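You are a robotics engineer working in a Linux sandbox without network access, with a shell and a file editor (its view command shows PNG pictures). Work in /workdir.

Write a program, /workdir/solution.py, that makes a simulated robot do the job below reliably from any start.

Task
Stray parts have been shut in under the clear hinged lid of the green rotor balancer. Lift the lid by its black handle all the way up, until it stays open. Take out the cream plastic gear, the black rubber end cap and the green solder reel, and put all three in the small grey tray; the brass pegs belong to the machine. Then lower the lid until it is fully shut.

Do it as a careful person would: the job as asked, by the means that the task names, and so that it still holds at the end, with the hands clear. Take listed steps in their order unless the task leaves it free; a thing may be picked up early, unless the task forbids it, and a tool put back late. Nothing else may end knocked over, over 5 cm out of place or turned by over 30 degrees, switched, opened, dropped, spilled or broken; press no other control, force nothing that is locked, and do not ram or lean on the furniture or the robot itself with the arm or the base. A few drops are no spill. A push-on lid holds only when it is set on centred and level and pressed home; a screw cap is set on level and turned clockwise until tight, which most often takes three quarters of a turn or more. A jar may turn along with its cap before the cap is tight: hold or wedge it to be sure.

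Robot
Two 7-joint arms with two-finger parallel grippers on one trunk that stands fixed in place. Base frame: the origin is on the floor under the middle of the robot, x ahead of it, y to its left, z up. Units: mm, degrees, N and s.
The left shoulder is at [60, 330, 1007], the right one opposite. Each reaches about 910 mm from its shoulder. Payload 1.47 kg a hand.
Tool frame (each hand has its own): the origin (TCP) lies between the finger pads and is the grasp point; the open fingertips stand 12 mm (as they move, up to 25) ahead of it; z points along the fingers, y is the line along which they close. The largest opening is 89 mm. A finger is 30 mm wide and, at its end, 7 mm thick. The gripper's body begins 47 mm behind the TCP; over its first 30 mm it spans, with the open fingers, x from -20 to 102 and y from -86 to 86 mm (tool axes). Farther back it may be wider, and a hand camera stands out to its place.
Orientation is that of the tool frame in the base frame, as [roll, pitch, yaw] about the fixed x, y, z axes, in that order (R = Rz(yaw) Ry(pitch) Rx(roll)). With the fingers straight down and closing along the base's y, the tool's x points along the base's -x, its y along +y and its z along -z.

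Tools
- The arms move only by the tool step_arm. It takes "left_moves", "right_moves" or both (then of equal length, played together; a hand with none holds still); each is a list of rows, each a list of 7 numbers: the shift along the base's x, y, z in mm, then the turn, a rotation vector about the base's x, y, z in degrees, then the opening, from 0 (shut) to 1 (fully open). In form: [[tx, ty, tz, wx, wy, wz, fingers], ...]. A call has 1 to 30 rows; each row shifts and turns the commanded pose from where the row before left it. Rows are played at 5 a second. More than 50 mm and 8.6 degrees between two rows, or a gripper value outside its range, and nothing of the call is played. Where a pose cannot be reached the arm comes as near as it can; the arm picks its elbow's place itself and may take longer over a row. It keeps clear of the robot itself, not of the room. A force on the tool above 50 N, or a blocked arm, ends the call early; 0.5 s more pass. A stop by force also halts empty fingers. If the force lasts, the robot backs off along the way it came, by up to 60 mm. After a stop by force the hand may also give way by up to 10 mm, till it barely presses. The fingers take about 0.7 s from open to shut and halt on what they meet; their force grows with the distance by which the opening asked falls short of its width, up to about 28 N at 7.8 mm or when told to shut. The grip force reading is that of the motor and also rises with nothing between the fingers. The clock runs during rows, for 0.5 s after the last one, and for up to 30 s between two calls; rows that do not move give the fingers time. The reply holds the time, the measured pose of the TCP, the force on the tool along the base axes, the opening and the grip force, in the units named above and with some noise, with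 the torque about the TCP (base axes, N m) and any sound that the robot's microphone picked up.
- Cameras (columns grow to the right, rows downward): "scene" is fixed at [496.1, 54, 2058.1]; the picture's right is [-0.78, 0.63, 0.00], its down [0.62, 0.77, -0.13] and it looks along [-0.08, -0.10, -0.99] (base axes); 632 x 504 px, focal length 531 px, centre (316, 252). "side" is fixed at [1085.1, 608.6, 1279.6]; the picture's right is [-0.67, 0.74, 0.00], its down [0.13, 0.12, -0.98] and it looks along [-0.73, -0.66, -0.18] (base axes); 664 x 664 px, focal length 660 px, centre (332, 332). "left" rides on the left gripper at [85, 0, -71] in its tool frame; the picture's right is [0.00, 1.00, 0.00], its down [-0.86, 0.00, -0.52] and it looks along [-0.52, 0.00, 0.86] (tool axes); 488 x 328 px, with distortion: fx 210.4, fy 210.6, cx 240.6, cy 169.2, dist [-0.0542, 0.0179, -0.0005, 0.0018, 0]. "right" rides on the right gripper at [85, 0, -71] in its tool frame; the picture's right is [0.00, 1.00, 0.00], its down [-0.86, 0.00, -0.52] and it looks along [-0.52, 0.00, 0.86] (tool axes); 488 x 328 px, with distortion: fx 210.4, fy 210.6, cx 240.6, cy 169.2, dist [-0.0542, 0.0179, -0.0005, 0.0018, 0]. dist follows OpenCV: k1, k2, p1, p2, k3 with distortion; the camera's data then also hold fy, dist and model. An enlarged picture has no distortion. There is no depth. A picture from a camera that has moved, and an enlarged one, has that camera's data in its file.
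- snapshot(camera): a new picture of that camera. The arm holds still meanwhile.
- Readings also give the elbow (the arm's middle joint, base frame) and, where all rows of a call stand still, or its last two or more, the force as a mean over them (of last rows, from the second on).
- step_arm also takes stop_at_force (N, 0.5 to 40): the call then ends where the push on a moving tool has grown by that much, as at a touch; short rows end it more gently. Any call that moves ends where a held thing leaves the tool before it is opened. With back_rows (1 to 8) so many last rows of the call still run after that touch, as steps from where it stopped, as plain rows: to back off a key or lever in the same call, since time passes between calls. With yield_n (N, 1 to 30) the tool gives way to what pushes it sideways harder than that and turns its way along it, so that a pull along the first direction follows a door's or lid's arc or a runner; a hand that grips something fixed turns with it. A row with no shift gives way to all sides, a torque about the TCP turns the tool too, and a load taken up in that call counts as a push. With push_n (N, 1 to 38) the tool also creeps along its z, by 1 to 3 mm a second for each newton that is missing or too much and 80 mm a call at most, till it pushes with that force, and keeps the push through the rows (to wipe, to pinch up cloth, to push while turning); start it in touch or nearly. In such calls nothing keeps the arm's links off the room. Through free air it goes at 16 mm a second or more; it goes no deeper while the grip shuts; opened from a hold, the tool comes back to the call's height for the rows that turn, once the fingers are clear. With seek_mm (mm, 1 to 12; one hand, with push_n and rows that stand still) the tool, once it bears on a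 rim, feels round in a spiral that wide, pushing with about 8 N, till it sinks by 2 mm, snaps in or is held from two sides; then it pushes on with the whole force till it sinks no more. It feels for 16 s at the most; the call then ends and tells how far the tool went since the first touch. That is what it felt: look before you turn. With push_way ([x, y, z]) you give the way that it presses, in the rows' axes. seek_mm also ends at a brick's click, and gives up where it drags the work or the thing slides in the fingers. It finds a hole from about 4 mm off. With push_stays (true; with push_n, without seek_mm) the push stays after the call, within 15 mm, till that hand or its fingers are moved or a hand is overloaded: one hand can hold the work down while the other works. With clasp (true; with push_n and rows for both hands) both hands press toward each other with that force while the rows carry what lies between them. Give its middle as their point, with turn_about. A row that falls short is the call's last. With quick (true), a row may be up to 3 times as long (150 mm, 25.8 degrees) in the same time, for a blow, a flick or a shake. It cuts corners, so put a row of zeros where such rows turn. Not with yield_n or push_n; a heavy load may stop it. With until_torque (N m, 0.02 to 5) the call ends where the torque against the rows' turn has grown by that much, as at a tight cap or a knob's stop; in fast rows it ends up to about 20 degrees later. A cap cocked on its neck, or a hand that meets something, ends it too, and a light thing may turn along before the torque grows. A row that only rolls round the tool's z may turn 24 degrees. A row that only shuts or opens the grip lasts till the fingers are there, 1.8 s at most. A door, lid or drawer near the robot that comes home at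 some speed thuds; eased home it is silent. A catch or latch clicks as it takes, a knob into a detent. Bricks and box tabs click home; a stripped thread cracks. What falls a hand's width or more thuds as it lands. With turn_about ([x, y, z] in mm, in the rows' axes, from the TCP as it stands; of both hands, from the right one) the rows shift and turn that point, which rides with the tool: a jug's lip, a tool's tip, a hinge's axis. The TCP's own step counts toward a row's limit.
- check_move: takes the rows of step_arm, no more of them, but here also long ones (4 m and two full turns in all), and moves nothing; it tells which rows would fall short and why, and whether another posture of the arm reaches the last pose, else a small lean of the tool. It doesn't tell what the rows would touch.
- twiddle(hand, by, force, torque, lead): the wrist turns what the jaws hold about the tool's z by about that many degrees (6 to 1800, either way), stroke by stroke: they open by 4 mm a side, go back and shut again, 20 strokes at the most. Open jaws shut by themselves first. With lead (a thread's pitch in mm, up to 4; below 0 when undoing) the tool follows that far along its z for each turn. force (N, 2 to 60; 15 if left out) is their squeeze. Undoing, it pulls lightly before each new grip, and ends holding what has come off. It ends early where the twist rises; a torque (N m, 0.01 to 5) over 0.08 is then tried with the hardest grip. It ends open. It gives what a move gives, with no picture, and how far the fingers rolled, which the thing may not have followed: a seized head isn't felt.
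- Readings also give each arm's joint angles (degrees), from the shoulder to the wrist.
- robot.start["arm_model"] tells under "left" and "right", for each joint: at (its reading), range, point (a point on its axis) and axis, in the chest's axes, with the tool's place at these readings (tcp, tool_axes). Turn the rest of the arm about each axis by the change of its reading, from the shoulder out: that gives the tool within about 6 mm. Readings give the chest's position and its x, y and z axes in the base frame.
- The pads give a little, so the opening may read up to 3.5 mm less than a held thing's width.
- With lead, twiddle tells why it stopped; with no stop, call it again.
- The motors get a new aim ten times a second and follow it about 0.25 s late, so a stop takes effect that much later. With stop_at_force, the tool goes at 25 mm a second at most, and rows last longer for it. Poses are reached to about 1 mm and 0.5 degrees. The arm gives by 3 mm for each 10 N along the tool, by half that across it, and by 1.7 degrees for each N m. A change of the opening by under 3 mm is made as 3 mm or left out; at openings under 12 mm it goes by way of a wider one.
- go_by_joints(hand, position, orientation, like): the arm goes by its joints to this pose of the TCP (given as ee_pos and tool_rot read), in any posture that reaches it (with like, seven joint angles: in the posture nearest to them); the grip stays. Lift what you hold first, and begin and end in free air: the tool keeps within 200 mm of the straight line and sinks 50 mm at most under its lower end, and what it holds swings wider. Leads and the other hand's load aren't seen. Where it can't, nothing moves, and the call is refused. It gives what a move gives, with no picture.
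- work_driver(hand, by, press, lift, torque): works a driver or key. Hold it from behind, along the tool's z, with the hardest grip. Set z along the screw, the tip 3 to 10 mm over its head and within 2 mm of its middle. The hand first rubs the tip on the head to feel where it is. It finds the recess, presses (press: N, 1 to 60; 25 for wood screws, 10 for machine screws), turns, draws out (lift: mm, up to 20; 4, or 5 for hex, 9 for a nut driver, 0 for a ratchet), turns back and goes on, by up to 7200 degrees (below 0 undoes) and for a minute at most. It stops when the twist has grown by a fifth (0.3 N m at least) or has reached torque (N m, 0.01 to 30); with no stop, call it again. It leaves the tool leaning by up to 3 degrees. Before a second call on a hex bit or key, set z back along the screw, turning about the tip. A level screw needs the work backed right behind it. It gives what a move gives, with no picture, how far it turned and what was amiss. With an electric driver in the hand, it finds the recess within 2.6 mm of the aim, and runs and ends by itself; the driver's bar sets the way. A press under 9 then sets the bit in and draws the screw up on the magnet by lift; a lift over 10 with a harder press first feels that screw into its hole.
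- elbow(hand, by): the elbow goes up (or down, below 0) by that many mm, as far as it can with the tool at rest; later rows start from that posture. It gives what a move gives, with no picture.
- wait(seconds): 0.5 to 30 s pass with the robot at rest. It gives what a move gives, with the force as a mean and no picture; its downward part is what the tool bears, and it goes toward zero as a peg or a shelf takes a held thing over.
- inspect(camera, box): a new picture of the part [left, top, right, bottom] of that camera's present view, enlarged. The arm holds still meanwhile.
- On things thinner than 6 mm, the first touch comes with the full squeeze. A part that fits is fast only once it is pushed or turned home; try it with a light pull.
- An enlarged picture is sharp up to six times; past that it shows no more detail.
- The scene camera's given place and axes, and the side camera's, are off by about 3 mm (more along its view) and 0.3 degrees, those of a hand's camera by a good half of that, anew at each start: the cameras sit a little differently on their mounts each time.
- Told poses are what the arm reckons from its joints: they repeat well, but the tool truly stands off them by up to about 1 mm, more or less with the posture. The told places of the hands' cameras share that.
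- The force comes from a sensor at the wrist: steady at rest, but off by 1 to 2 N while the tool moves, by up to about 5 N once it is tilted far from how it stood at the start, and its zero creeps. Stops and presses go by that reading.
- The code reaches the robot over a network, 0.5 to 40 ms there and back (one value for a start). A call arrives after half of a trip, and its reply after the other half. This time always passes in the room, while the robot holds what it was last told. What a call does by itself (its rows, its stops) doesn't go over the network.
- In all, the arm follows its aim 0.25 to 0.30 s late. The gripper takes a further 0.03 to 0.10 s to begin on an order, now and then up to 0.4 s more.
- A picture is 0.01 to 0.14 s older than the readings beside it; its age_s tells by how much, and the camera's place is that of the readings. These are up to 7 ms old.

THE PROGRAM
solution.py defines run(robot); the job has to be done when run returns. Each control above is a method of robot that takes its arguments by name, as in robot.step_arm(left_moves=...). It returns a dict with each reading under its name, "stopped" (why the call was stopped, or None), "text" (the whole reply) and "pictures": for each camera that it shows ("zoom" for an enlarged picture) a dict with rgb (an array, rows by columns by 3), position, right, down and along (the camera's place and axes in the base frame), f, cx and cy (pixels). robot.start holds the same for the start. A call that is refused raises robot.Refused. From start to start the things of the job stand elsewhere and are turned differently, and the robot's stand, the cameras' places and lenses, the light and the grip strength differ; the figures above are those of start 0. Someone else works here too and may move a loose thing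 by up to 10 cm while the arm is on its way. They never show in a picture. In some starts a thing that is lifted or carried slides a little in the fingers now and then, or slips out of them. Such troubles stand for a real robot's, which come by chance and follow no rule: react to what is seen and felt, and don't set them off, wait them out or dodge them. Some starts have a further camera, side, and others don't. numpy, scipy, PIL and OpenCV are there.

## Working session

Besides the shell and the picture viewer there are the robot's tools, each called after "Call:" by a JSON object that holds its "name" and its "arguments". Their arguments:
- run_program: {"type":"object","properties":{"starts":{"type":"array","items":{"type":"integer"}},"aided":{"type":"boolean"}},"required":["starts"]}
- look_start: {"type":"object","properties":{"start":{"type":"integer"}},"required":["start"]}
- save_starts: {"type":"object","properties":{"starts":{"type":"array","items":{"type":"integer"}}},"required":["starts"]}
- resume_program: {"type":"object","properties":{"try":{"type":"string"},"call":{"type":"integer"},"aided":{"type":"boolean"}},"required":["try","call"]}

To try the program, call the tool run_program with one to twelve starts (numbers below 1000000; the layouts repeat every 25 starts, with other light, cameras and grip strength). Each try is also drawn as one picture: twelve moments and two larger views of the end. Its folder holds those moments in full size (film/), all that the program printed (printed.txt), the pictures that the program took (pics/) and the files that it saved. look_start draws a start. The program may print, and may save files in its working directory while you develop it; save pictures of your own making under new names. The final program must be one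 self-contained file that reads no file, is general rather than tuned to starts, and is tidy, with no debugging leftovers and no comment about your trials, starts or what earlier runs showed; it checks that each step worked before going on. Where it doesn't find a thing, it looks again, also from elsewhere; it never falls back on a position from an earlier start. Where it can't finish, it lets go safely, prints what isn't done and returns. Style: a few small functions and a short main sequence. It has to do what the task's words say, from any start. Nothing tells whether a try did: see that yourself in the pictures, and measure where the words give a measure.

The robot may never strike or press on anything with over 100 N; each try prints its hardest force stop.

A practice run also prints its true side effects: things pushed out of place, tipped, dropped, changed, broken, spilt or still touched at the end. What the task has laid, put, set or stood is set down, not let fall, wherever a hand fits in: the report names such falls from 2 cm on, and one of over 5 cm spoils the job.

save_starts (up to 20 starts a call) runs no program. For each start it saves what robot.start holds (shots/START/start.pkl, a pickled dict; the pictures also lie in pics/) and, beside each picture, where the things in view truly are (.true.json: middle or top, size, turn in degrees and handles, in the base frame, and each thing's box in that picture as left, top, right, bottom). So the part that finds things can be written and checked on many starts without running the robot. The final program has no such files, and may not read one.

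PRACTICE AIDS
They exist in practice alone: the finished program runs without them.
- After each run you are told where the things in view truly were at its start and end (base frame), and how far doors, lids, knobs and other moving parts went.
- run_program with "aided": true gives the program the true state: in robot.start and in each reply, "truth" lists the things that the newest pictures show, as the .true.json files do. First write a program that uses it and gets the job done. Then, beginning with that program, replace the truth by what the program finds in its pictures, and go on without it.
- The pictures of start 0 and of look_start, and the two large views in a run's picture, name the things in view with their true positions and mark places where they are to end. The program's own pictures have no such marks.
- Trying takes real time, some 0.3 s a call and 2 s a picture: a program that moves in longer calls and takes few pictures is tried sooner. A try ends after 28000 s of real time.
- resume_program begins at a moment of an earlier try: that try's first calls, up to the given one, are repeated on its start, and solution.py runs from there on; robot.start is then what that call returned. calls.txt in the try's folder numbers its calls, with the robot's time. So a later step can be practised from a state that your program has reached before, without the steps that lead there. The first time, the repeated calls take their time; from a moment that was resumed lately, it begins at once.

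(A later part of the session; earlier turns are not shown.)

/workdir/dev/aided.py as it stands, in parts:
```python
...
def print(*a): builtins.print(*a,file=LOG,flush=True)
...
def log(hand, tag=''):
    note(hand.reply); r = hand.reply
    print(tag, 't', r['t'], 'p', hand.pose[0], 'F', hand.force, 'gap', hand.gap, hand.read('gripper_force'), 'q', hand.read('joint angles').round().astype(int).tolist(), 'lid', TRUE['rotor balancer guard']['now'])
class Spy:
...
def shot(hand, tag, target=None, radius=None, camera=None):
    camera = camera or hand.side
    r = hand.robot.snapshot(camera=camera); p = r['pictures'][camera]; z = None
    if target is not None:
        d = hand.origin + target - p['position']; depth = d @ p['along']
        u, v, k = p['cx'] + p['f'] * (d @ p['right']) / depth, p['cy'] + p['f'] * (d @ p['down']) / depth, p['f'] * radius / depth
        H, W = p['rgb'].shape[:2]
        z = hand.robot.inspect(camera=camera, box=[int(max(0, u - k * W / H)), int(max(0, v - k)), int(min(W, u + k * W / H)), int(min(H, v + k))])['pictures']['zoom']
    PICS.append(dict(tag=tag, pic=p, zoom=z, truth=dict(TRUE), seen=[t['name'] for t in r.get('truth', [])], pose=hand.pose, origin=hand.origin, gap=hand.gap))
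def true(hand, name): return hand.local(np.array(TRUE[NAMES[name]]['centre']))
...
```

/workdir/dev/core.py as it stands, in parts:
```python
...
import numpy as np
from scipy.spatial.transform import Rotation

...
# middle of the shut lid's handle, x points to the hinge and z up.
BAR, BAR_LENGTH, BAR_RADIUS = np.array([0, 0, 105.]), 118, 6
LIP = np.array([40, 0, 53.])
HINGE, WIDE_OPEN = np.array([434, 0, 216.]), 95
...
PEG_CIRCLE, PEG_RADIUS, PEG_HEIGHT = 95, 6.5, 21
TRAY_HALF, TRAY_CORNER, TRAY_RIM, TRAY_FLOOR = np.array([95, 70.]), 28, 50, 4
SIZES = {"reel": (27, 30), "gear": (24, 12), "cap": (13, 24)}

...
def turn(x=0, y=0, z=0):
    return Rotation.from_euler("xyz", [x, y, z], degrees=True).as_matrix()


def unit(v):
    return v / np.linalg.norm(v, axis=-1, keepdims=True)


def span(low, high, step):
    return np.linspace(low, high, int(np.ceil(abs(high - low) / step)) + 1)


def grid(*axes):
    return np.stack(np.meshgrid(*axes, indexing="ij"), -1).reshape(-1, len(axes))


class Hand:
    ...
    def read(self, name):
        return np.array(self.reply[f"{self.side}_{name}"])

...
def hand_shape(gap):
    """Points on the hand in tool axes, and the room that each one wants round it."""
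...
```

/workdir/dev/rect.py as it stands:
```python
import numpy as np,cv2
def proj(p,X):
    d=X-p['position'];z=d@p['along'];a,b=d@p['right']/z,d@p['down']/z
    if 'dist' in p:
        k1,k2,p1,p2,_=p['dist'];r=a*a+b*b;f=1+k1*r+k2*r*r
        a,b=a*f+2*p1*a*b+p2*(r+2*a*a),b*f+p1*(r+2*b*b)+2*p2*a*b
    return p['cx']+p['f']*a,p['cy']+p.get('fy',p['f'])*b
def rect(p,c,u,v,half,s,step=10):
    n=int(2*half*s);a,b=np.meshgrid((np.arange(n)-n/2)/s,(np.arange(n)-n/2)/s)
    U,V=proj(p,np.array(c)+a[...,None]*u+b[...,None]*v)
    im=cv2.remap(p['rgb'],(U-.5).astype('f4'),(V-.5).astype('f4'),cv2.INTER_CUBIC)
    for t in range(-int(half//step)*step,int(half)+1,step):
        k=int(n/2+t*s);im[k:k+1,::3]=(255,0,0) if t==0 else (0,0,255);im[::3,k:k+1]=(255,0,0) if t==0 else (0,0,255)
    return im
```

View /workdir/dev/m2.png

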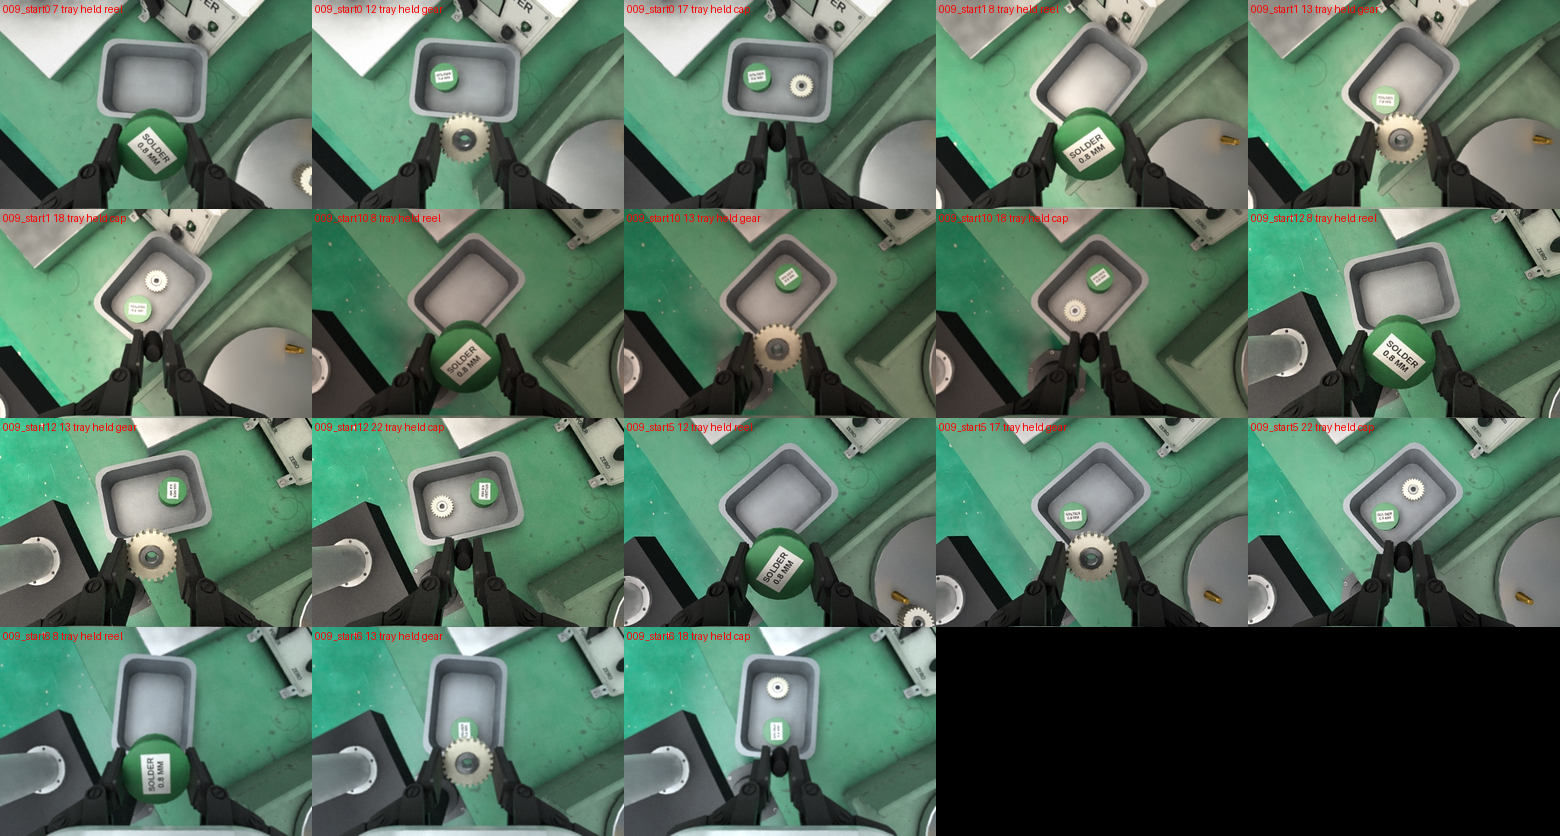

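View /workdir/dev/m1.png

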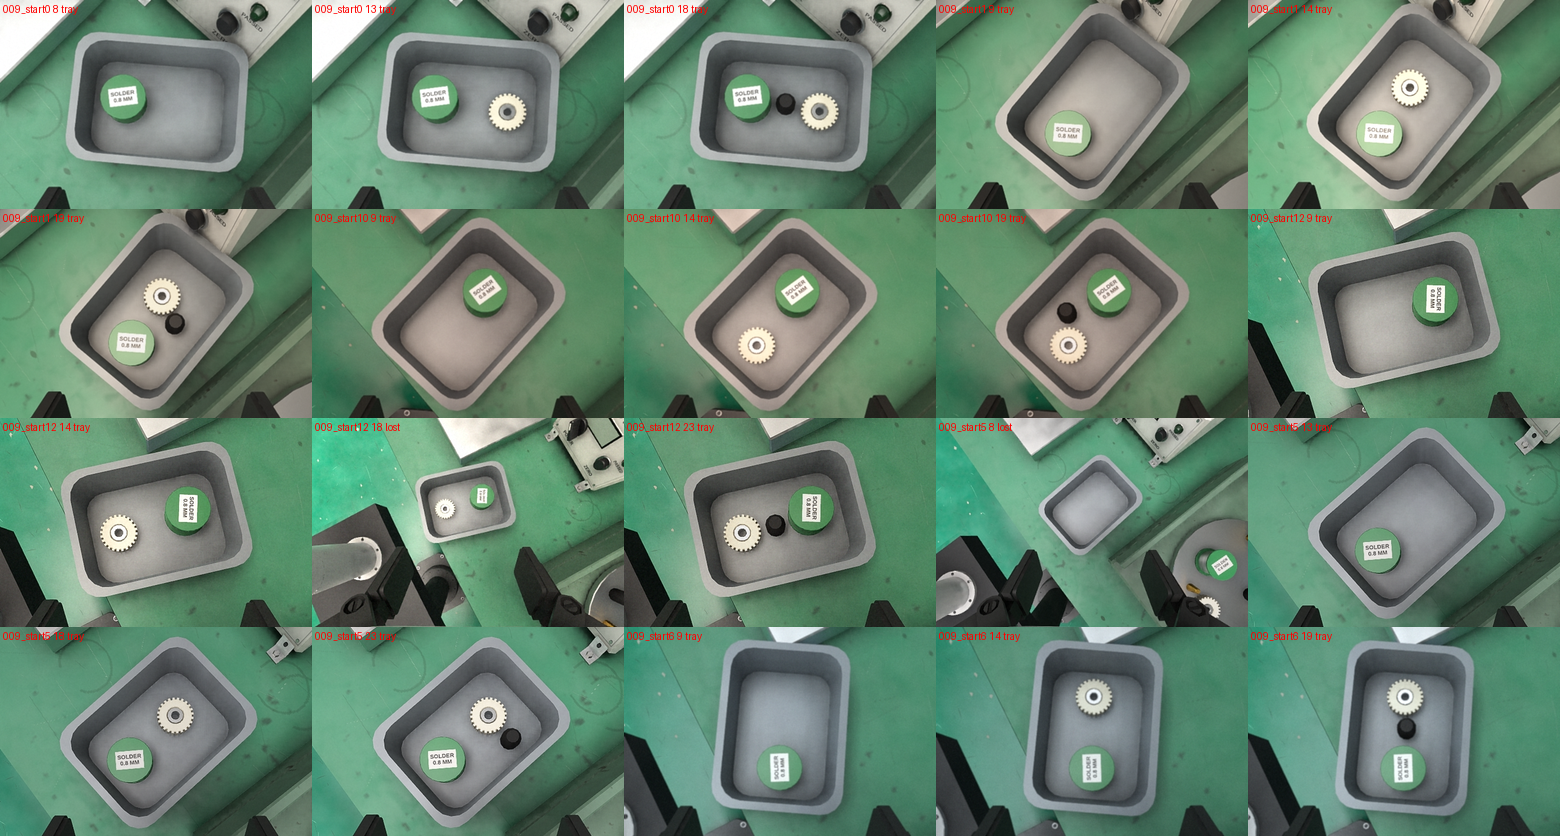

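```bash
cd /workdir && cat > dev/data.py <<'E'
import pickle,glob,re,json,numpy as np
NAMES = {"reel": "solder reel", "gear": "nylon planet gear", "cap": "axle end cap"}
def pics(rx,runs='*'):
    for f in sorted(glob.glob(f'/workdir/runs/{runs}/pics.pkl')):
        for i,p in enumerate(pickle.load(open(f,'rb'))):
            if re.search(rx,p['tag']) and 'origin' in p and 'truth' in p:
                p['id']=f"{f.split('/')[-2]}:{i}:{p['tag']}"; yield p
def truth(n):
    t=json.load(open(f'/workdir/shots/{n}/pics/000_scene.true.json'))
    t=t if isinstance(t,list) else t.get('things',t)
    return {k['name']:k for k in t}
E
cat > /tmp/a.py <<'E'
import sys; sys.path.insert(0,'dev')
from core import *; from data import *; from rect import proj
np.set_printoptions(precision=2,suppress=True,linewidth=200)
def feat(rgb):
    r,g,b=np.log(cv2.GaussianBlur(rgb.astype('f4'),(0,0),1)+12).transpose(2,0,1)
    return np.dstack([(r+g+b)/3,g-(r+b)/2,r-b])
def ring(p,F,c,r):
    a=np.radians(np.arange(0,360,15));P=c+r*np.c_[np.cos(a),np.sin(a),0*a];u,v=proj(p,P)
    return np.median(cv2.remap(F,(u-.5).astype('f4')[None],(v-.5).astype('f4')[None],1)[0],0)
for name,zones in (('reel',[(8,15),(23,15),(34,15)]),('gear',[(7,6),(16,6),(30,6)]),('cap',[(6,12),(20,0)])):
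  print(name)
  seen=set()
  for p in pics('survey|hover|tray$','00[89]*'):
    q=p['zoom'];c=np.array(p['truth'][NAMES[name]]['centre'],float)
    key=(p['id'].split(':')[0],p['tag'].split()[0])
    if key in seen or not q or (p['tag'].startswith('hover') and name not in p['tag']):continue
    u,v=proj(q,c)
    if not(60<u<420 and 30<v<290):continue
    seen.add(key);F=feat(q['rgb'])
    print(' ',p['id'].ljust(28),*[ring(q,F,c+h*Z,r) for r,h in zones],'med',np.median(F,(0,1)))
E
python /tmp/a.py
```

```text
reel
  008_start8:5:survey          [ 5.36 -0.02  0.01] [ 4.72  0.56 -0.29] [ 4.68  0.02 -0.04] med [ 4.75  0.13 -0.07]
  008_start8:7:hover reel      [ 5.28 -0.01  0.02] [ 4.5   0.39 -0.18] [ 5.19 -0.02 -0.02] med [ 5.2  -0.02 -0.03]
  008_start8:9:tray            [ 5.51 -0.02  0.01] [ 5.1   0.28 -0.14] [ 4.9  -0.02 -0.07] med [ 4.94  0.25 -0.23]
  009_start0:4:survey          [5.48 0.   0.01] [ 4.73  0.59 -0.22] [4.75 0.03 0.01] med [ 4.74  0.17 -0.02]
  009_start0:6:hover reel      [5.32 0.02 0.06] [ 4.63  0.36 -0.09] [5.43 0.01 0.02] med [5.05 0.02 0.01]
  009_start0:8:tray            [5.49 0.   0.01] [ 4.92  0.39 -0.1 ] [ 4.72  0.02 -0.03] med [ 4.88  0.21 -0.07]
  009_start1:5:survey          [5.42 0.01 0.06] [ 4.68  0.57 -0.12] [4.78 0.11 0.08] med [4.8  0.14 0.08]
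  009_start1:7:hover reel      [5.12 0.02 0.14] [4.59 0.26 0.07] [5.35 0.   0.12] med [5.15 0.01 0.08]
  009_start1:9:tray            [5.47 0.   0.05] [5.21 0.2  0.09] [5.08 0.01 0.11] med [4.88 0.17 0.02]
  009_start10:5:survey         [ 5.33 -0.    0.11] [4.55 0.48 0.  ] [4.59 0.01 0.17] med [4.55 0.14 0.14]
  009_start10:7:hover reel     [ 5.03 -0.    0.21] [4.43 0.33 0.08] [ 5.18 -0.01  0.18] med [ 4.98 -0.01  0.16]
  009_start10:9:tray           [ 5.4  -0.01  0.1 ] [4.8  0.39 0.04] [ 4.77 -0.01  0.13] med [ 4.77  0.28 -0.03]
  009_start12:5:survey         [5.36 0.01 0.04] [ 4.57  0.63 -0.18] [4.63 0.19 0.05] med [4.66 0.17 0.04]
  009_start12:7:hover reel     [5.02 0.02 0.12] [ 4.3   0.39 -0.03] [4.96 0.01 0.08] med [4.48 0.03 0.06]
  009_start12:9:tray           [5.37 0.01 0.05] [ 4.79  0.44 -0.06] [4.74 0.02 0.03] med [ 4.8   0.29 -0.1 ]
  009_start5:5:survey          [5.25 0.   0.03] [ 4.71  0.53 -0.21] [ 4.66  0.06 -0.  ] med [ 4.77  0.16 -0.03]
  009_start5:7:hover reel      [5.07 0.01 0.06] [ 4.62  0.29 -0.08] [ 5.47 -0.01  0.01] med [5.19 0.   0.01]
  009_start5:13:tray           [5.33 0.   0.03] [ 4.96  0.27 -0.08] [ 4.88 -0.   -0.03] med [ 4.82  0.27 -0.17]
  009_start6:5:survey          [ 5.34  0.02 -0.04] [ 4.52  0.59 -0.31] [ 4.49  0.06 -0.08] med [ 4.58  0.17 -0.11]
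  009_start6:7:hover reel      [ 5.02  0.03 -0.03] [ 4.37  0.34 -0.16] [ 5.07  0.01 -0.07] med [ 5.03  0.01 -0.07]
  009_start6:9:tray            [ 5.43  0.02 -0.04] [ 4.96  0.26 -0.14] [ 4.95  0.02 -0.1 ] med [ 4.78  0.25 -0.25]
gear
  008_start8:5:survey          [ 5.1  -0.02 -0.03] [ 5.5  -0.01  0.06] [ 4.96 -0.02 -0.03] med [ 4.75  0.13 -0.07]
  008_start8:12:hover gear     [ 5.22 -0.02 -0.03] [5.16 0.01 0.11] [ 5.23 -0.03 -0.02] med [ 4.93 -0.02 -0.04]
  008_start8:14:tray           [ 5.43 -0.02 -0.01] [ 5.52 -0.01  0.05] [ 4.95 -0.02 -0.08] med [ 4.89  0.25 -0.23]
  009_start0:4:survey          [4.9  0.03 0.05] [5.54 0.04 0.1 ] [4.78 0.03 0.05] med [ 4.74  0.17 -0.02]
  009_start0:11:hover gear     [5.49 0.01 0.02] [5.24 0.04 0.16] [5.34 0.01 0.02] med [5.39 0.01 0.02]
  009_start0:13:tray           [5.11 0.01 0.02] [5.53 0.04 0.12] [ 4.96  0.02 -0.03] med [ 4.88  0.21 -0.07]
  009_start1:5:survey          [5.45 0.01 0.1 ] [5.53 0.04 0.15] [5.38 0.01 0.11] med [4.8  0.14 0.08]
  009_start1:12:hover gear     [5.5  0.   0.06] [5.27 0.03 0.23] [5.2  0.01 0.12] med [4.94 0.02 0.1 ]
  009_start1:14:tray           [5.55 0.   0.02] [5.56 0.04 0.08] [5.18 0.01 0.09] med [4.98 0.17 0.02]
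  009_start10:5:survey         [ 5.26 -0.01  0.17] [5.39 0.03 0.23] [ 5.24 -0.01  0.18] med [4.55 0.14 0.14]
  009_start10:12:hover gear    [ 5.36 -0.01  0.14] [5.06 0.01 0.3 ] [ 5.43 -0.01  0.14] med [4.64 0.01 0.15]
  009_start10:14:tray          [5.5  0.01 0.06] [5.52 0.04 0.16] [ 5.16 -0.02  0.15] med [ 4.84  0.28 -0.03]
  009_start12:5:survey         [4.86 0.02 0.09] [5.46 0.05 0.18] [4.8  0.02 0.09] med [4.66 0.17 0.04]
  009_start12:12:hover gear    [5.19 0.01 0.08] [5.08 0.04 0.21] [5.11 0.01 0.08] med [4.75 0.02 0.07]
  009_start12:14:tray          [5.5  0.   0.02] [5.53 0.04 0.12] [5.14 0.01 0.06] med [ 4.82  0.28 -0.1 ]
  009_start5:5:survey          [5.19 0.01 0.02] [5.51 0.02 0.07] [5.16 0.   0.01] med [ 4.77  0.16 -0.03]
  009_start5:16:hover gear     [ 5.12 -0.    0.02] [5.1  0.03 0.13] [ 5.35 -0.01  0.01] med [4.95 0.   0.01]
  009_start5:18:tray           [5.14 0.   0.02] [5.42 0.02 0.09] [ 4.9   0.   -0.04] med [ 4.81  0.27 -0.17]
  009_start6:5:survey          [ 5.01  0.02 -0.07] [5.35 0.05 0.07] [ 5.01  0.02 -0.07] med [ 4.58  0.17 -0.11]
  009_start6:12:hover gear     [ 4.92  0.01 -0.07] [5.09 0.05 0.07] [ 4.9   0.02 -0.07] med [ 4.72  0.02 -0.08]
  009_start6:14:tray           [ 5.45  0.01 -0.05] [5.4  0.04 0.05] [ 4.87  0.02 -0.11] med [ 4.73  0.25 -0.25]
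cap
  008_start8:5:survey          [ 3.95 -0.03 -0.04] [ 4.7  -0.01 -0.03] med [ 4.75  0.13 -0.07]
  008_start8:17:hover cap      [ 3.86 -0.03 -0.02] [ 5.29 -0.03 -0.03] med [ 5.1  -0.02 -0.03]
  008_start8:23:tray           [ 4.08 -0.03 -0.03] [ 5.02 -0.03 -0.07] med [ 4.88  0.26 -0.23]
  009_start0:4:survey          [4.05 0.02 0.02] [4.58 0.04 0.01] med [ 4.74  0.17 -0.02]
  009_start0:16:hover cap      [3.87 0.01 0.03] [5.4  0.01 0.02] med [5.07 0.01 0.01]
  009_start0:18:tray           [4.18 0.01 0.03] [ 4.85  0.02 -0.03] med [ 4.84  0.21 -0.07]
  009_start1:5:survey          [4.26 0.   0.11] [5.1  0.01 0.11] med [4.8  0.14 0.08]
  009_start1:17:hover cap      [ 4.04 -0.    0.17] [5.51 0.   0.08] med [5.29 0.01 0.08]
  009_start1:19:tray           [ 4.35 -0.    0.14] [5.06 0.01 0.1 ] med [4.87 0.17 0.02]
  009_start10:5:survey         [3.76 0.01 0.19] [4.43 0.01 0.17] med [4.55 0.14 0.14]
  009_start10:17:hover cap     [ 3.49 -0.02  0.19] [ 5.11 -0.01  0.18] med [ 5.09 -0.01  0.17]
  009_start10:19:tray          [ 4.07 -0.02  0.19] [ 4.97 -0.01  0.14] med [ 4.77  0.28 -0.03]
  009_start12:5:survey         [3.86 0.02 0.09] [4.56 0.04 0.08] med [4.66 0.17 0.04]
  009_start12:17:hover cap     [3.69 0.   0.11] [5.09 0.01 0.08] med [4.79 0.02 0.07]
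  009_start12:23:tray          [4.09 0.01 0.09] [4.96 0.01 0.05] med [ 4.73  0.29 -0.1 ]
  009_start5:5:survey          [4.07 0.   0.02] [4.86 0.01 0.02] med [ 4.77  0.16 -0.03]
  009_start5:21:hover cap      [ 3.79 -0.03 -0.02] [ 5.52 -0.    0.01] med [ 5.4  -0.    0.01]
  009_start5:23:tray           [ 4.1  -0.    0.03] [ 4.95  0.   -0.04] med [ 4.89  0.27 -0.17]
  009_start6:5:survey          [ 3.92  0.01 -0.07] [ 4.7   0.02 -0.08] med [ 4.58  0.17 -0.11]
  009_start6:17:hover cap      [ 3.78  0.01 -0.07] [ 5.28  0.01 -0.07] med [ 5.07  0.02 -0.07]
  009_start6:19:tray           [ 4.14  0.01 -0.07] [ 4.99  0.02 -0.1 ] med [ 4.78  0.25 -0.25]
```

```bash
cd /workdir && ls runs/009_start5/pics | head -8; cat runs/009_start5/pics/*zoom.json | head -c 500; echo; python - <<'E'
import sys; sys.path.insert(0,'dev')
from data import *
from rect import proj
import cv2
for n in range(15):
    t=truth(n); o=np.array(t['rotor balancer guard']['pivot'])-[434,0,216]
    if n==0: print(list(t))
    print(n,[(k[:12],(np.array(v.get('centre',v.get('top',[0,0,0])))-o).round().astype(int).tolist(),v.get('yaw'),v.get('size')) for k,v in t.items() if re.search('gauss|plate|block|tray',k)])
# top-down map of the bench from the scene camera, machine frame
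ims=[]
for n in (0,9):
    s=pickle.load(open(f'shots/{n}/start.pkl','rb')); t=truth(n); o=np.array(t['rotor balancer guard']['pivot'])-[434,0,216]
    yy,xx=np.meshgrid(np.arange(800,-500,-1.7),np.arange(600,-400,-1.7))
    u,v=proj(s['pictures']['scene'],o+np.dstack([xx,yy,0*xx]))
    im=cv2.remap(s['pictures']['scene']['rgb'],u.astype('f4'),v.astype('f4'),cv2.INTER_CUBIC)
    for k in range(-400,801,100):
        c=int((800-k)/1.7); im[::4,c]=(255,0,0); cv2.putText(im,str(k),(c,10),0,.35,(255,255,0))
        if k<=600: r=min(int((600-k)/1.7),im.shape[0]-1); im[r,::4]=(255,0,0); cv2.putText(im,str(k),(0,r),0,.35,(255,255,0))
    ims.append(im)
cv2.imwrite('dev/m1.png',np.hstack(ims)[:,:,::-1])
E
```

```text
000_left.json
000_left.png
000_right.json
000_right.png
000_scene.json
000_scene.png
000_side.json
000_side.png
{"position": [411.1, -30.1, 1181.5], "right": [0.0006, 1.0, -0.0016], "down": [0.8567, 0.0003, 0.5157], "along": [0.5157, -0.0017, -0.8567], "f": 570.6, "cx": 245.4, "cy": 433.9, "age_s": 0.108}{"position": [241.8, -31.2, 1111.2], "right": [0.0007, 1.0, -0.0015], "down": [0.8566, 0.0001, 0.5159], "along": [0.5159, -0.0017, -0.8566], "f": 642.0, "cx": 241.9, "cy": 13.1, "age_s": 0.133}{"position": [564.8, 31.5, 1474.9], "right": [0.1579, 0.0042, 0.9875], "down": [-0.5116, -0.855, 0.0853], "along"
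['rotor balancer guard', 'nylon planet gear', 'parts tray', 'axle end cap', 'solder reel', 'gauss meter probe arm', 'rotor balancer power switch', 'rotor balancer start button']
0 [('parts tray', [184, 331, 26], -52.0, [190.0, 140.0, 50.0]), ('gauss meter ', [275, 630, 296], None, None)]
1 [('parts tray', [198, 288, 26], -171.0, [190.0, 140.0, 50.0])]
2 [('parts tray', [72, 366, 25], 134.0, [190.0, 140.0, 50.0]), ('gauss meter ', [275, 630, 296], None, None)]
3 [('parts tray', [124, 312, 25], 126.0, [190.0, 140.0, 50.0]), ('gauss meter ', [275, 630, 296], None, None)]
4 [('parts tray', [25, 300, 25], 91.0, [190.0, 140.0, 50.0]), ('gauss meter ', [275, 630, 296], None, None)]
5 [('parts tray', [84, 307, 25], -175.0, [190.0, 140.0, 50.0])]
6 [('parts tray', [-1, 402, 25], 58.0, [190.0, 140.0, 50.0]), ('gauss meter ', [275, 630, 296], None, None)]
7 [('parts tray', [173, 283, 25], 89.0, [190.0, 140.0, 50.0]), ('gauss meter ', [275, 630, 296], None, None)]
8 [('parts tray', [43, 353, 25], 163.0, [190.0, 140.0, 50.0])]
9 [('parts tray', [25, 363, 25], -44.0, [190.0, 140.0, 50.0])]
10 [('parts tray', [20, 373, 25], -174.0, [190.0, 140.0, 50.0])]
11 [('parts tray', [148, 311, 25], 23.0, [190.0, 140.0, 50.0]), ('gauss meter ', [275, 630, 296], None, None)]
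12 [('parts tray', [5, 396, 25], 166.0, [190.0, 140.0, 50.0]), ('gauss meter ', [275, 630, 296], None, None)]
13 [('parts tray', [55, 350, 25], 50.0, [190.0, 140.0, 50.0]), ('gauss meter ', [275, 630, 296], None, None)]
14 [('parts tray', [157, 325, 25], 171.0, [190.0, 140.0, 50.0]), ('gauss meter ', [275, 630, 296], None, None)]
```

View /workdir/dev/m1.png

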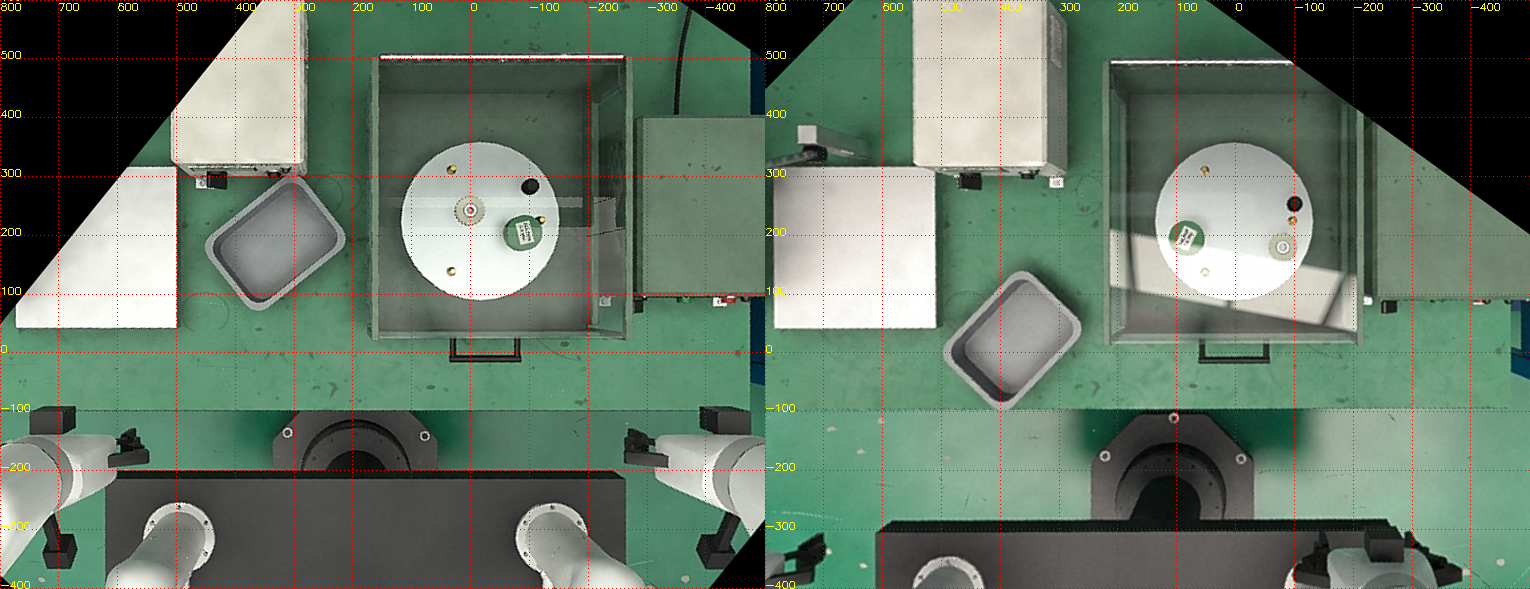

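```bash
cd /workdir && cat > dev/vision.py <<'E'


# ---------------------------------------------------------------- seeing

# How much a pixel's (lightness, greenness, warmth) speak for a thing rather than its background.
TONES = {"handle": (-2, -3, 0), "tray": (2, -6, 0), "peg": (0, 0, 3),
         "gear": (3, 0, 18), "cap": (-2.5, -1, 0), "reel": (0, 8, 0)}


class View:
    """An undistorted picture, read at points in the hand's frame."""

    def __init__(self, hand, picture):
        self.eye, self.focal = hand.local(picture["position"]), picture["f"]
        self.axes = hand.axes.T @ np.c_[picture["right"], picture["down"], picture["along"]]
        self.middle = np.array([picture["cx"], picture["cy"]]) - 0.5
        red, green, blue = np.log(cv2.GaussianBlur(np.float32(picture["rgb"]), (0, 0), 0.9) + 12).transpose(2, 0, 1)
        self.tones = np.dstack([(red + green + blue) / 3, green - (red + blue) / 2, red - blue])
        point, axes = hand.pose
        shape = hand_shape(hand.gap)[0]
        hidden = np.zeros(red.shape, np.uint8)
        blocks = [shape[(shape[:, 2] > -46) & (side * shape[:, 1] > 0)] for side in (1, -1)]
        if hand.holds:
            blocks.append(np.r_[ring(12) * (hand.gap / 2 + 12) + 8 * Z, grid([-20], [-50, 50], [-20])])
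        for block in blocks:
            cv2.fillConvexPoly(hidden, cv2.convexHull(np.int32(self.project(point + block @ axes.T))), 1)
        self.tones[hidden > 0] = np.nan

    def project(self, points):
        local = (points - self.eye) @ self.axes
        return self.middle + self.focal * local[..., :2] / local[..., 2:].clip(1)

    def sample(self, thing, points):
        column, row = np.moveaxis(self.project(points), -1, 0)
        return map_coordinates(self.tones @ TONES[thing], [row, column], order=1, cval=np.nan)

    def match(self, thing, edges, normals, margin):
        """From -1 to 1: how well the thing's colour ends along these edges; unseen ones count as nil."""
        step = self.sample(thing, edges - margin * normals) - self.sample(thing, edges + margin * normals)
        return np.nan_to_num(np.tanh(step)).mean(-1)


def ring(count):
    angles = np.arange(count) * 2 * np.pi / count
    return np.c_[np.cos(angles), np.sin(angles), 0 * angles]


def search(score, guess, reach, step):
    """The best values within reach of the guess and their score, on ever finer grids."""
    step = np.array(step, float)
    tries = guess + grid(*(span(-r, r, s) for r, s in zip(reach, step)))
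    for margin in (4.5, 3, 2, 2, 2):
        scores = np.concatenate([score(some, margin) for some in np.array_split(tries, len(tries) // 5000 + 1)])
        best = tries[np.argsort(-scores)[:20]]
        step /= 2
        tries = np.unique((best[:, None] + grid(*([-s, 0, s] for s in step * np.sign(reach)))).reshape(-1, len(step)), axis=0)
    return best[0], scores.max()


def handle_match(view, middles, axes, margin):
    core = middles[:, None] + np.r_[grid([0], span(-40, 40, 16), [0]), grid([14, 26], [-51, 51], [0])] @ axes.transpose(0, 2, 1)
    along = np.repeat([Y, X], [6, 4], 0) @ axes.transpose(0, 2, 1)
    side = unit(np.cross(along, core - view.eye))
    ends = np.array([Y, Y, -Y, -Y]) @ axes.transpose(0, 2, 1)
    normals = np.concatenate([side, -side, ends], 1)
    edges = np.concatenate([core + BAR_RADIUS * side, core - BAR_RADIUS * side, middles[:, None] + BAR_LENGTH / 2 * ends], 1)
    return view.match("handle", edges, normals, margin)


def round_match(view, thing, feet, margin):
    """Match the silhouettes of upright cylinders."""
    radius, height = SIZES[thing]
    normals = ring(24)
    edges = feet[:, None] + radius * normals
    edges[..., 2] += height * (((view.eye - edges) * normals).sum(-1) < 0)
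    return view.match(thing, edges, normals, margin)


def tray_match(view, tries, margin):
    normals = np.repeat(ring(4), 5, 0)
    straight = (normals + np.cross(Z, normals) * np.tile(span(-1, 1, 0.5), 4)[:, None]) * [*(TRAY_HALF - TRAY_CORNER), 0]
    corners = ring(8)[1::2]
    normals, inner = np.r_[normals, corners], np.r_[straight, np.sign(corners) * [*(TRAY_HALF - TRAY_CORNER), 0]]
    edges = np.r_[inner + TRAY_CORNER * normals, inner + (TRAY_CORNER - TRAY_BAND) * normals]
    back = turn(z=-tries[:, 2])
    middles = np.c_[tries[:, :2], np.full(len(tries), TRAY_RIM)]
    return view.match("tray", middles[:, None] + edges @ back, np.r_[normals, -normals] @ back, margin)
E
python - <<'E'
import re
s=open('/workdir/dev/core.py').read()
s=s.replace('''    return Rotation.from_euler("xyz", [x, y, z], degrees=True).as_matrix()''','''    return Rotation.from_euler("xyz", np.stack(np.broadcast_arrays(x, y, z), -1), degrees=True).as_matrix()''')
s=s.replace("from scipy.spatial","from scipy.ndimage import map_coordinates\nfrom scipy.spatial")
s=s.replace('TRAY_HALF, TRAY_CORNER, TRAY_RIM, TRAY_FLOOR = np.array([95, 70.]), 28, 50, 4','TRAY_HALF, TRAY_CORNER, TRAY_BAND, TRAY_RIM, TRAY_FLOOR = np.array([101, 76.]), 28, 10, 50, 4')
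s=s.replace('SIZES = {"reel": (27, 30), "gear": (24, 12), "cap": (13, 24)}','SIZES = {"gear": (24, 12), "cap": (13, 24), "reel": (27.5, 30), "peg": (7, 21)}')
s=s.replace("np.array([0, 0, 105.]), 118, 6","np.array([0, 0, 105.]), 114, 6")
open('/workdir/dev/core2.py','w').write(s)
E
cat > dev/off.py <<'E'
import sys,time; sys.path.insert(0,'/workdir/dev')
exec(open('/workdir/dev/core2.py').read()+open('/workdir/dev/vision.py').read())
from data import *
np.set_printoptions(precision=1,suppress=True,linewidth=200)
class H:
    def __init__(s,origin,pose,gap,holds=False): s.origin,s.axes,s.pose,s.gap,s.holds=origin,np.eye(3),pose,gap,holds
    def local(s,p): return p-s.origin
def undist(q):
    if 'dist' not in q: return q
    K=np.array([[q['f'],0,q['cx']-.5],[0,q['fy'],q['cy']-.5],[0,0,1]]);K2=K.copy();K2[1,1]=q['f']
    return dict(q,rgb=cv2.undistort(q['rgb'],K,q['dist'],None,K2))
def view(p,zoom=True):
    return View(H(p['origin'],p['pose'],p['gap'],'held' in p['tag']),p['zoom'] if zoom and p['zoom'] else undist(p['pic']))
E
cat > /tmp/a.py <<'E'
exec(open('/workdir/dev/off.py').read())
for n in range(15):
    s=pickle.load(open(f'shots/{n}/start.pkl','rb')); o=np.array(truth(n)['rotor balancer guard']['pivot'])-HINGE
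    v=View(H(np.zeros(3),(np.array(s['right_ee_pos']),turn(*s['right_tool_rot'])),88.7),undist(s['pictures']['right']))
    f=lambda t,m: handle_match(v,t[:,:3],turn(z=t[:,3]),m)
    t0=time.time();b,sc=search(f,np.array([450,-100,905,0.]),[200,300,0,24],[6,8,1,8]);dt=time.time()-t0
    g=lambda t,m: np.where(np.linalg.norm(t[:,:2]-b[:2],axis=1)>40,f(t,m),-1)
    b2,s2=search(g,np.array([450,-100,905,0.]),[200,300,0,24],[6,8,1,8])
    print(n,b-[*(o+BAR),0],round(sc,2),'second',b2-[*(o+BAR),0],round(s2,2),round(dt,1))
P=list(pics('^bar','00[89]*'))
for a,b in zip(P[::2],P[1::2]):
    vs=[view(a),view(b)]
    f=lambda t,m: sum(handle_match(v,t[:,:3],turn(z=t[:,3]),m) for v in vs)/2
    t0=time.time();r,sc=search(f,np.r_[BAR,0]+[3,-2,4,1],[16,16,24,6],[4,4,4,3]);print(a['id'],r-np.r_[BAR,0],round(sc,2),round(time.time()-t0,1))
for p in pics('^top|^shut','00[89]*'):
    v=view(p)
    def f(t,m):
        A=turn(y=t[:,0]); return handle_match(v,HINGE+np.einsum('nij,nj->ni',A,BAR-HINGE+t[:,1:2]*unit(BAR-HINGE)),A,m)
    r,sc=search(f,np.array([47.5,0]),[50,3],[.5,3]);print(p['id'],p['truth']['rotor balancer guard']['now'],r,round(sc,2),end=' | ')
E
python /tmp/a.py
```

```text
0 [ 2.4 -1.   0.  -0.5] 0.58 second [-110.6  -78.     0.     1. ] 0.24 0.2
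1 [3.1 0.5 0.  0.5] 0.72 second [ 131.2 -289.     0.     0. ] 0.5 0.2
2 [-0.2  0.5  0.   1. ] 0.64 second [ 144.2 -232.     0.   -24.5] 0.37 0.2
3 [0.2 0.  0.  0. ] 0.64 second [ 127.4 -274.     0.     1.5] 0.57 0.2
4 [-1.   3.5  0.   0. ] 0.59 second [ 148.  -222.     0.   -31.5] 0.35 0.2
5 [1.6 3.  0.  0. ] 0.68 second [ 136. -267.    0.   15.] 0.48 0.2
6 [-2.1  0.5  0.   0. ] 0.6 second [ 125.2 -272.5    0.     3. ] 0.56 0.2
7 [ 1.3 -2.5  0.   0. ] 0.65 second [209.9 242.5   0.    0. ] 0.36 0.2
8 [-1.7 -1.   0.   0.5] 0.46 second [-150.2  187.     0.     0. ] 0.37 0.2
9 [-1.3  1.5  0.   0. ] 0.6 second [-149.8 -196.     0.     1. ] 0.38 0.2
10 [1.3 1.5 0.  0.5] 0.44 second [-148.  -195.     0.     0.5] 0.43 0.2
11 [-0.9  3.   0.   0. ] 0.7 second [ 127.8 -272.     0.     1. ] 0.53 0.2
12 [-0.9 -1.5  0.   0. ] 0.76 second [ 126.3 -278.     0.     0.5] 0.5 0.2
13 [0.5 2.5 0.  0.5] 0.57 second [ 137.8 -233.5    0.   -20. ] 0.32 0.2
14 [ 0.2 -2.   0.   0. ] 0.6 second [210.6 243.5   0.   -6. ] 0.29 0.2
008_start8:1:bar [-0.8 -1.2 -0.5  0.1] 0.87 0.1
009_start0:1:bar [ 3.  -1.5 -0.8 -0.3] 0.88 0.1
009_start1:1:bar [ 2.8 -0.2 -0.5 -0.1] 0.9 0.1
009_start10:1:bar [ 1.5  1.  -7.8 -0.1] 0.89 0.1
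009_start12:1:bar [-2.  -2.5  0.5 -0.1] 0.89 0.1
009_start5:1:bar [ 3.   0.8 -2.8 -0.1] 0.92 0.1
009_start6:1:bar [ 0.5  2.5 -4.8  0.1] 0.9 0.1
008_start8:3:top 87.4 [87.5 -0.4] 0.95 | 008_start8:4:top 94.0 [94.1 -0.4] 0.94 | 008_start8:26:top 94.0 [94.3 -1.9] 0.95 | 008_start8:27:top 87.4 [87.5 -0.2] 0.94 | 008_start8:28:shut -0.0 [0.1 0.4] 0.76 | 009_start0:3:top 95.0 [94.6  3.2] 0.78 | 009_start0:21:top 95.0 [94.4  0.9] 0.75 | 009_start0:22:shut -0.0 [0.4 1.7] 0.67 | 009_start1:3:top 90.0 [90.5 -0.4] 0.95 | 009_start1:4:top 95.0 [95.6  0.4] 0.95 | 009_start1:22:top 95.0 [95.6  0.2] 0.95 | 009_start1:23:top 90.4 [90.8 -0.4] 0.96 | 009_start1:24:shut -0.0 [-0.1 -1.9] 0.8 | 009_start10:3:top 87.6 [87.4  2.1] 0.78 | 009_start10:4:top 87.6 [87.4  2.1] 0.79 | 009_start10:22:top 87.6 [87.4  1.7] 0.79 | 009_start10:23:top 87.8 [87.6  2.1] 0.78 | 009_start10:24:shut -0.0 [0.4 1.7] 0.65 | 009_start12:3:top 89.3 [89.4 -1.3] 0.96 | 009_start12:4:top 95.0 [95.2 -0.9] 0.97 | 009_start12:26:top 95.0 [95.2 -0.9] 0.97 | 009_start12:27:top 90.3 [90.4 -1.3] 0.96 | 009_start12:28:shut -0.0 [-0.2  1.5] 0.79 | 009_start5:3:top 87.8 [87.5  3.8] 0.78 | 009_start5:4:top 95.0 [94.7  3.6] 0.8 | 009_start5:26:top 95.0 [94.6  3.6] 0.8 | 009_start5:27:top 87.7 [87.3  4.1] 0.78 | 009_start5:28:shut -0.0 [0.7 1.5] 0.66 | 009_start6:3:top 90.3 [91.3 -0.8] 0.95 | 009_start6:4:top 95.0 [96.2  0.6] 0.94 | 009_start6:22:top 95.0 [96.2  0.4] 0.94 | 009_start6:23:top 90.5 [91.5 -0.6] 0.95 | 009_start6:24:shut -0.0 [-0.4 -4.9] 0.77 | 
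```

```bash
cd /workdir && python - <<'E'
s=open('/workdir/dev/vision.py').read()
s=s.replace("(4.5, 3, 2, 2, 2)","(4.5, 3, 2, 1.3, 1)").replace("return best[0], scores.max()","return best[0], score(best[:1], 2.5)[0]")
open('/workdir/dev/vision.py','w').write(s)
E
cat > /tmp/a.py <<'E'
exec(open('/workdir/dev/off.py').read())
P=list(pics('^bar','00[89]*'))
for L in (110,112,114,116,118):
  BAR_LENGTH=L;out=[]
  for a,b in zip(P[::2],P[1::2]):
    vs=[view(a),view(b)]
    f=lambda t,m: sum(handle_match(v,t[:,:3],turn(z=t[:,3]),m) for v in vs)/2
    r,sc=search(f,np.r_[BAR,0]+[3,-2,4,1],[16,16,24,6],[4,4,4,3]);out.append([*(r-np.r_[BAR,0]),100*f(r[None],1)[0]])
  print(L,np.mean(out,0)[4])
  if L==114: print(np.array(out))
BAR_LENGTH=114
for tone in [(-2,-3,0),(-1,-6,0),(-.5,-8,0),(0,-8,0),(0,-12,0)]:
  TONES['handle']=tone;out=[]
  for n in range(15):
    s=pickle.load(open(f'shots/{n}/start.pkl','rb')); o=np.array(truth(n)['rotor balancer guard']['pivot'])-HINGE
    v=View(H(np.zeros(3),(np.array(s['right_ee_pos']),turn(*s['right_tool_rot'])),88.7),undist(s['pictures']['right']))
    f=lambda t,m: handle_match(v,t[:,:3],turn(z=t[:,3]),m)
    b,sc=search(f,np.array([450,-100,905,0.]),[200,300,0,24],[6,8,1,8])
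    g=lambda t,m: np.where(np.linalg.norm(t[:,:2]-b[:2],axis=1)>40,f(t,m),-1)
    b2,s2=search(g,np.array([450,-100,905,0.]),[200,300,0,24],[6,8,1,8])
    out.append([np.linalg.norm(b[:3]-o-BAR),100*sc,100*s2])
  print(tone);print(np.array(out).T.round())
E
python /tmp/a.py
```

```text
110 66.74592798550411
112 73.9258432425265
114 78.43046414917731
[[-2.  -1.5  1.2  0.1 77.4]
 [ 1.5 -1.8  1.  -0.3 78.3]
 [ 1.2 -0.2  1.2  0.1 79.6]
 [ 2.2  0.8 -0.8 -0.1 77.1]
 [-3.2 -2.8  2.2 -0.3 79.7]
 [ 1.5  0.2 -0.8  0.1 79.3]
 [-1.   2.2 -2.8  0.2 77.6]]
116 73.97745450537163
118 68.4384708693499
(-2, -3, 0)
[[  3.   4.   1.   1.   3.   3.   2.   2.   1.   2. 246.   3.   2.   3.   2.]
 [ 65.  77.  70.  70.  66.  74.  67.  71.  52.  67.  48.  77.  81.  64.  68.]
 [ 27.  53.  40.  60.  39.  50.  58.  41.  42.  43.  50.  56.  49.  36.  35.]]
(-1, -6, 0)
[[ 3.  5.  1.  2.  5.  5.  2.  2.  1.  2.  3.  5.  0.  4.  2.]
 [71. 73. 75. 73. 70. 74. 68. 74. 61. 67. 62. 74. 77. 70. 69.]
 [34. 29. 33. 36. 39. 37. 34. 34. 48. 53. 54. 31. 34. 39. 33.]]
(-0.5, -8, 0)
[[ 4.  6.  3.  3.  5.  6.  4.  2.  1.  4.  5.  6.  2.  5.  2.]
 [75. 74. 78. 76. 74. 77. 69. 76. 68. 69. 69. 77. 77. 75. 70.]
 [40. 37. 40. 34. 44. 41. 33. 38. 55. 57. 58. 32. 34. 45. 35.]]
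(0, -8, 0)
[[  5.   8.   4.   4.   7.   7.   4.   2.   3. 245. 193.   7.   2.   6.   3.]
 [ 69.  63.  74.  70.  68.  71.  62.  70.  64.  57.  60.  71.  70.  69.  62.]
 [ 40.  40.  41.  31.  44.  41.  30.  39.  53.  59.  65.  34.  37.  45.  39.]]
(0, -12, 0)
[[ 5.  8.  4.  4.  7.  7.  4.  2.  2.  5.  6.  7.  2.  6.  2.]
 [84. 76. 87. 86. 84. 85. 78. 86. 81. 75. 81. 84. 83. 85. 79.]
 [45. 47. 43. 37. 48. 44. 44. 49. 63. 61. 65. 37. 41. 49. 44.]]
```

```bash
cd /workdir && cat > /tmp/a.py <<'E'
exec(open('/workdir/dev/off.py').read())
for pen in (0,.5,1):
 def match(self, thing, edges, normals, margin):
        step = np.nan_to_num(np.tanh(self.sample(thing, edges - margin * normals) - self.sample(thing, edges + margin * normals)))
        return step.mean(-1)-pen*step.std(-1)
 View.match=match
 for tone in [(-2,-6,0),(-2,-10,0)]:
  TONES['handle']=tone;out=[]
  for n in range(15):
    s=pickle.load(open(f'shots/{n}/start.pkl','rb')); o=np.array(truth(n)['rotor balancer guard']['pivot'])-HINGE
    v=View(H(np.zeros(3),(np.array(s['right_ee_pos']),turn(*s['right_tool_rot'])),88.7),undist(s['pictures']['right']))
    f=lambda t,m: handle_match(v,t[:,:3],turn(z=t[:,3]),m)
    b,sc=search(f,np.array([450,-100,905,0.]),[200,300,0,24],[6,8,1,8])
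    g=lambda t,m: np.where(np.linalg.norm(t[:,:2]-b[:2],axis=1)>40,f(t,m),-1)
    b2,s2=search(g,np.array([450,-100,905,0.]),[200,300,0,24],[6,8,1,8])
    out.append([np.linalg.norm(b[:3]-o-BAR),100*sc,100*s2])
  print(pen,tone);print(np.array(out).T.round())
E
python /tmp/a.py
```

```text
0 (-2, -6, 0)
[[ 3.  4.  1.  1.  4.  3.  2.  2.  1.  2.  3.  3.  1.  3.  2.]
 [80. 86. 84. 83. 80. 85. 78. 83. 69. 78. 69. 86. 88. 79. 80.]
 [36. 41. 36. 53. 37. 42. 52. 35. 52. 56. 60. 45. 44. 30. 31.]]
0 (-2, -10, 0)
[[ 3.  4.  1.  1.  5.  4.  2.  2.  1.  2.  3.  4.  1.  4.  2.]
 [91. 93. 93. 92. 90. 93. 88. 92. 84. 89. 84. 93. 95. 90. 89.]
 [43. 37. 46. 45. 44. 45. 48. 42. 57. 62. 63. 42. 47. 46. 42.]]
0.5 (-2, -6, 0)
[[ 3.  2.  1.  0.  4.  3.  2.  2.  1.  2.  3.  3.  2.  3.  2.]
 [76. 83. 80. 79. 76. 81. 74. 80. 65. 75. 66. 83. 86. 75. 76.]
 [17. 23. 25. 35. 23. 27. 32. 27. 32. 36. 39. 26. 24. 20. 24.]]
0.5 (-2, -10, 0)
[[ 3.  3.  1.  1.  5.  3.  2.  2.  1.  2.  3.  3.  2.  3.  2.]
 [89. 91. 91. 90. 88. 90. 84. 90. 81. 86. 82. 91. 93. 88. 86.]
 [29. 27. 29. 27. 26. 28. 31. 30. 36. 41. 41. 23. 26. 25. 25.]]
1 (-2, -6, 0)
[[ 2.  2.  1.  1.  4.  3.  2.  2.  2.  2.  2.  3.  2.  3.  2.]
 [73. 80. 77. 75. 73. 77. 69. 76. 61. 72. 62. 79. 84. 71. 71.]
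 [ 7.  8. 11. 15.  9.  8. 13. 19. 13. 16. 19.  8.  7.  8. 18.]]
1 (-2, -10, 0)
[[ 2.  3.  1.  1.  4.  3.  3.  2.  1.  2.  3.  3.  2.  3.  2.]
 [87. 89. 89. 87. 85. 87. 81. 88. 78. 84. 80. 89. 92. 85. 83.]
 [11. 13. 15.  9. 14. 13. 13. 15. 20. 20. 19. 12.  8. 13.  8.]]
```

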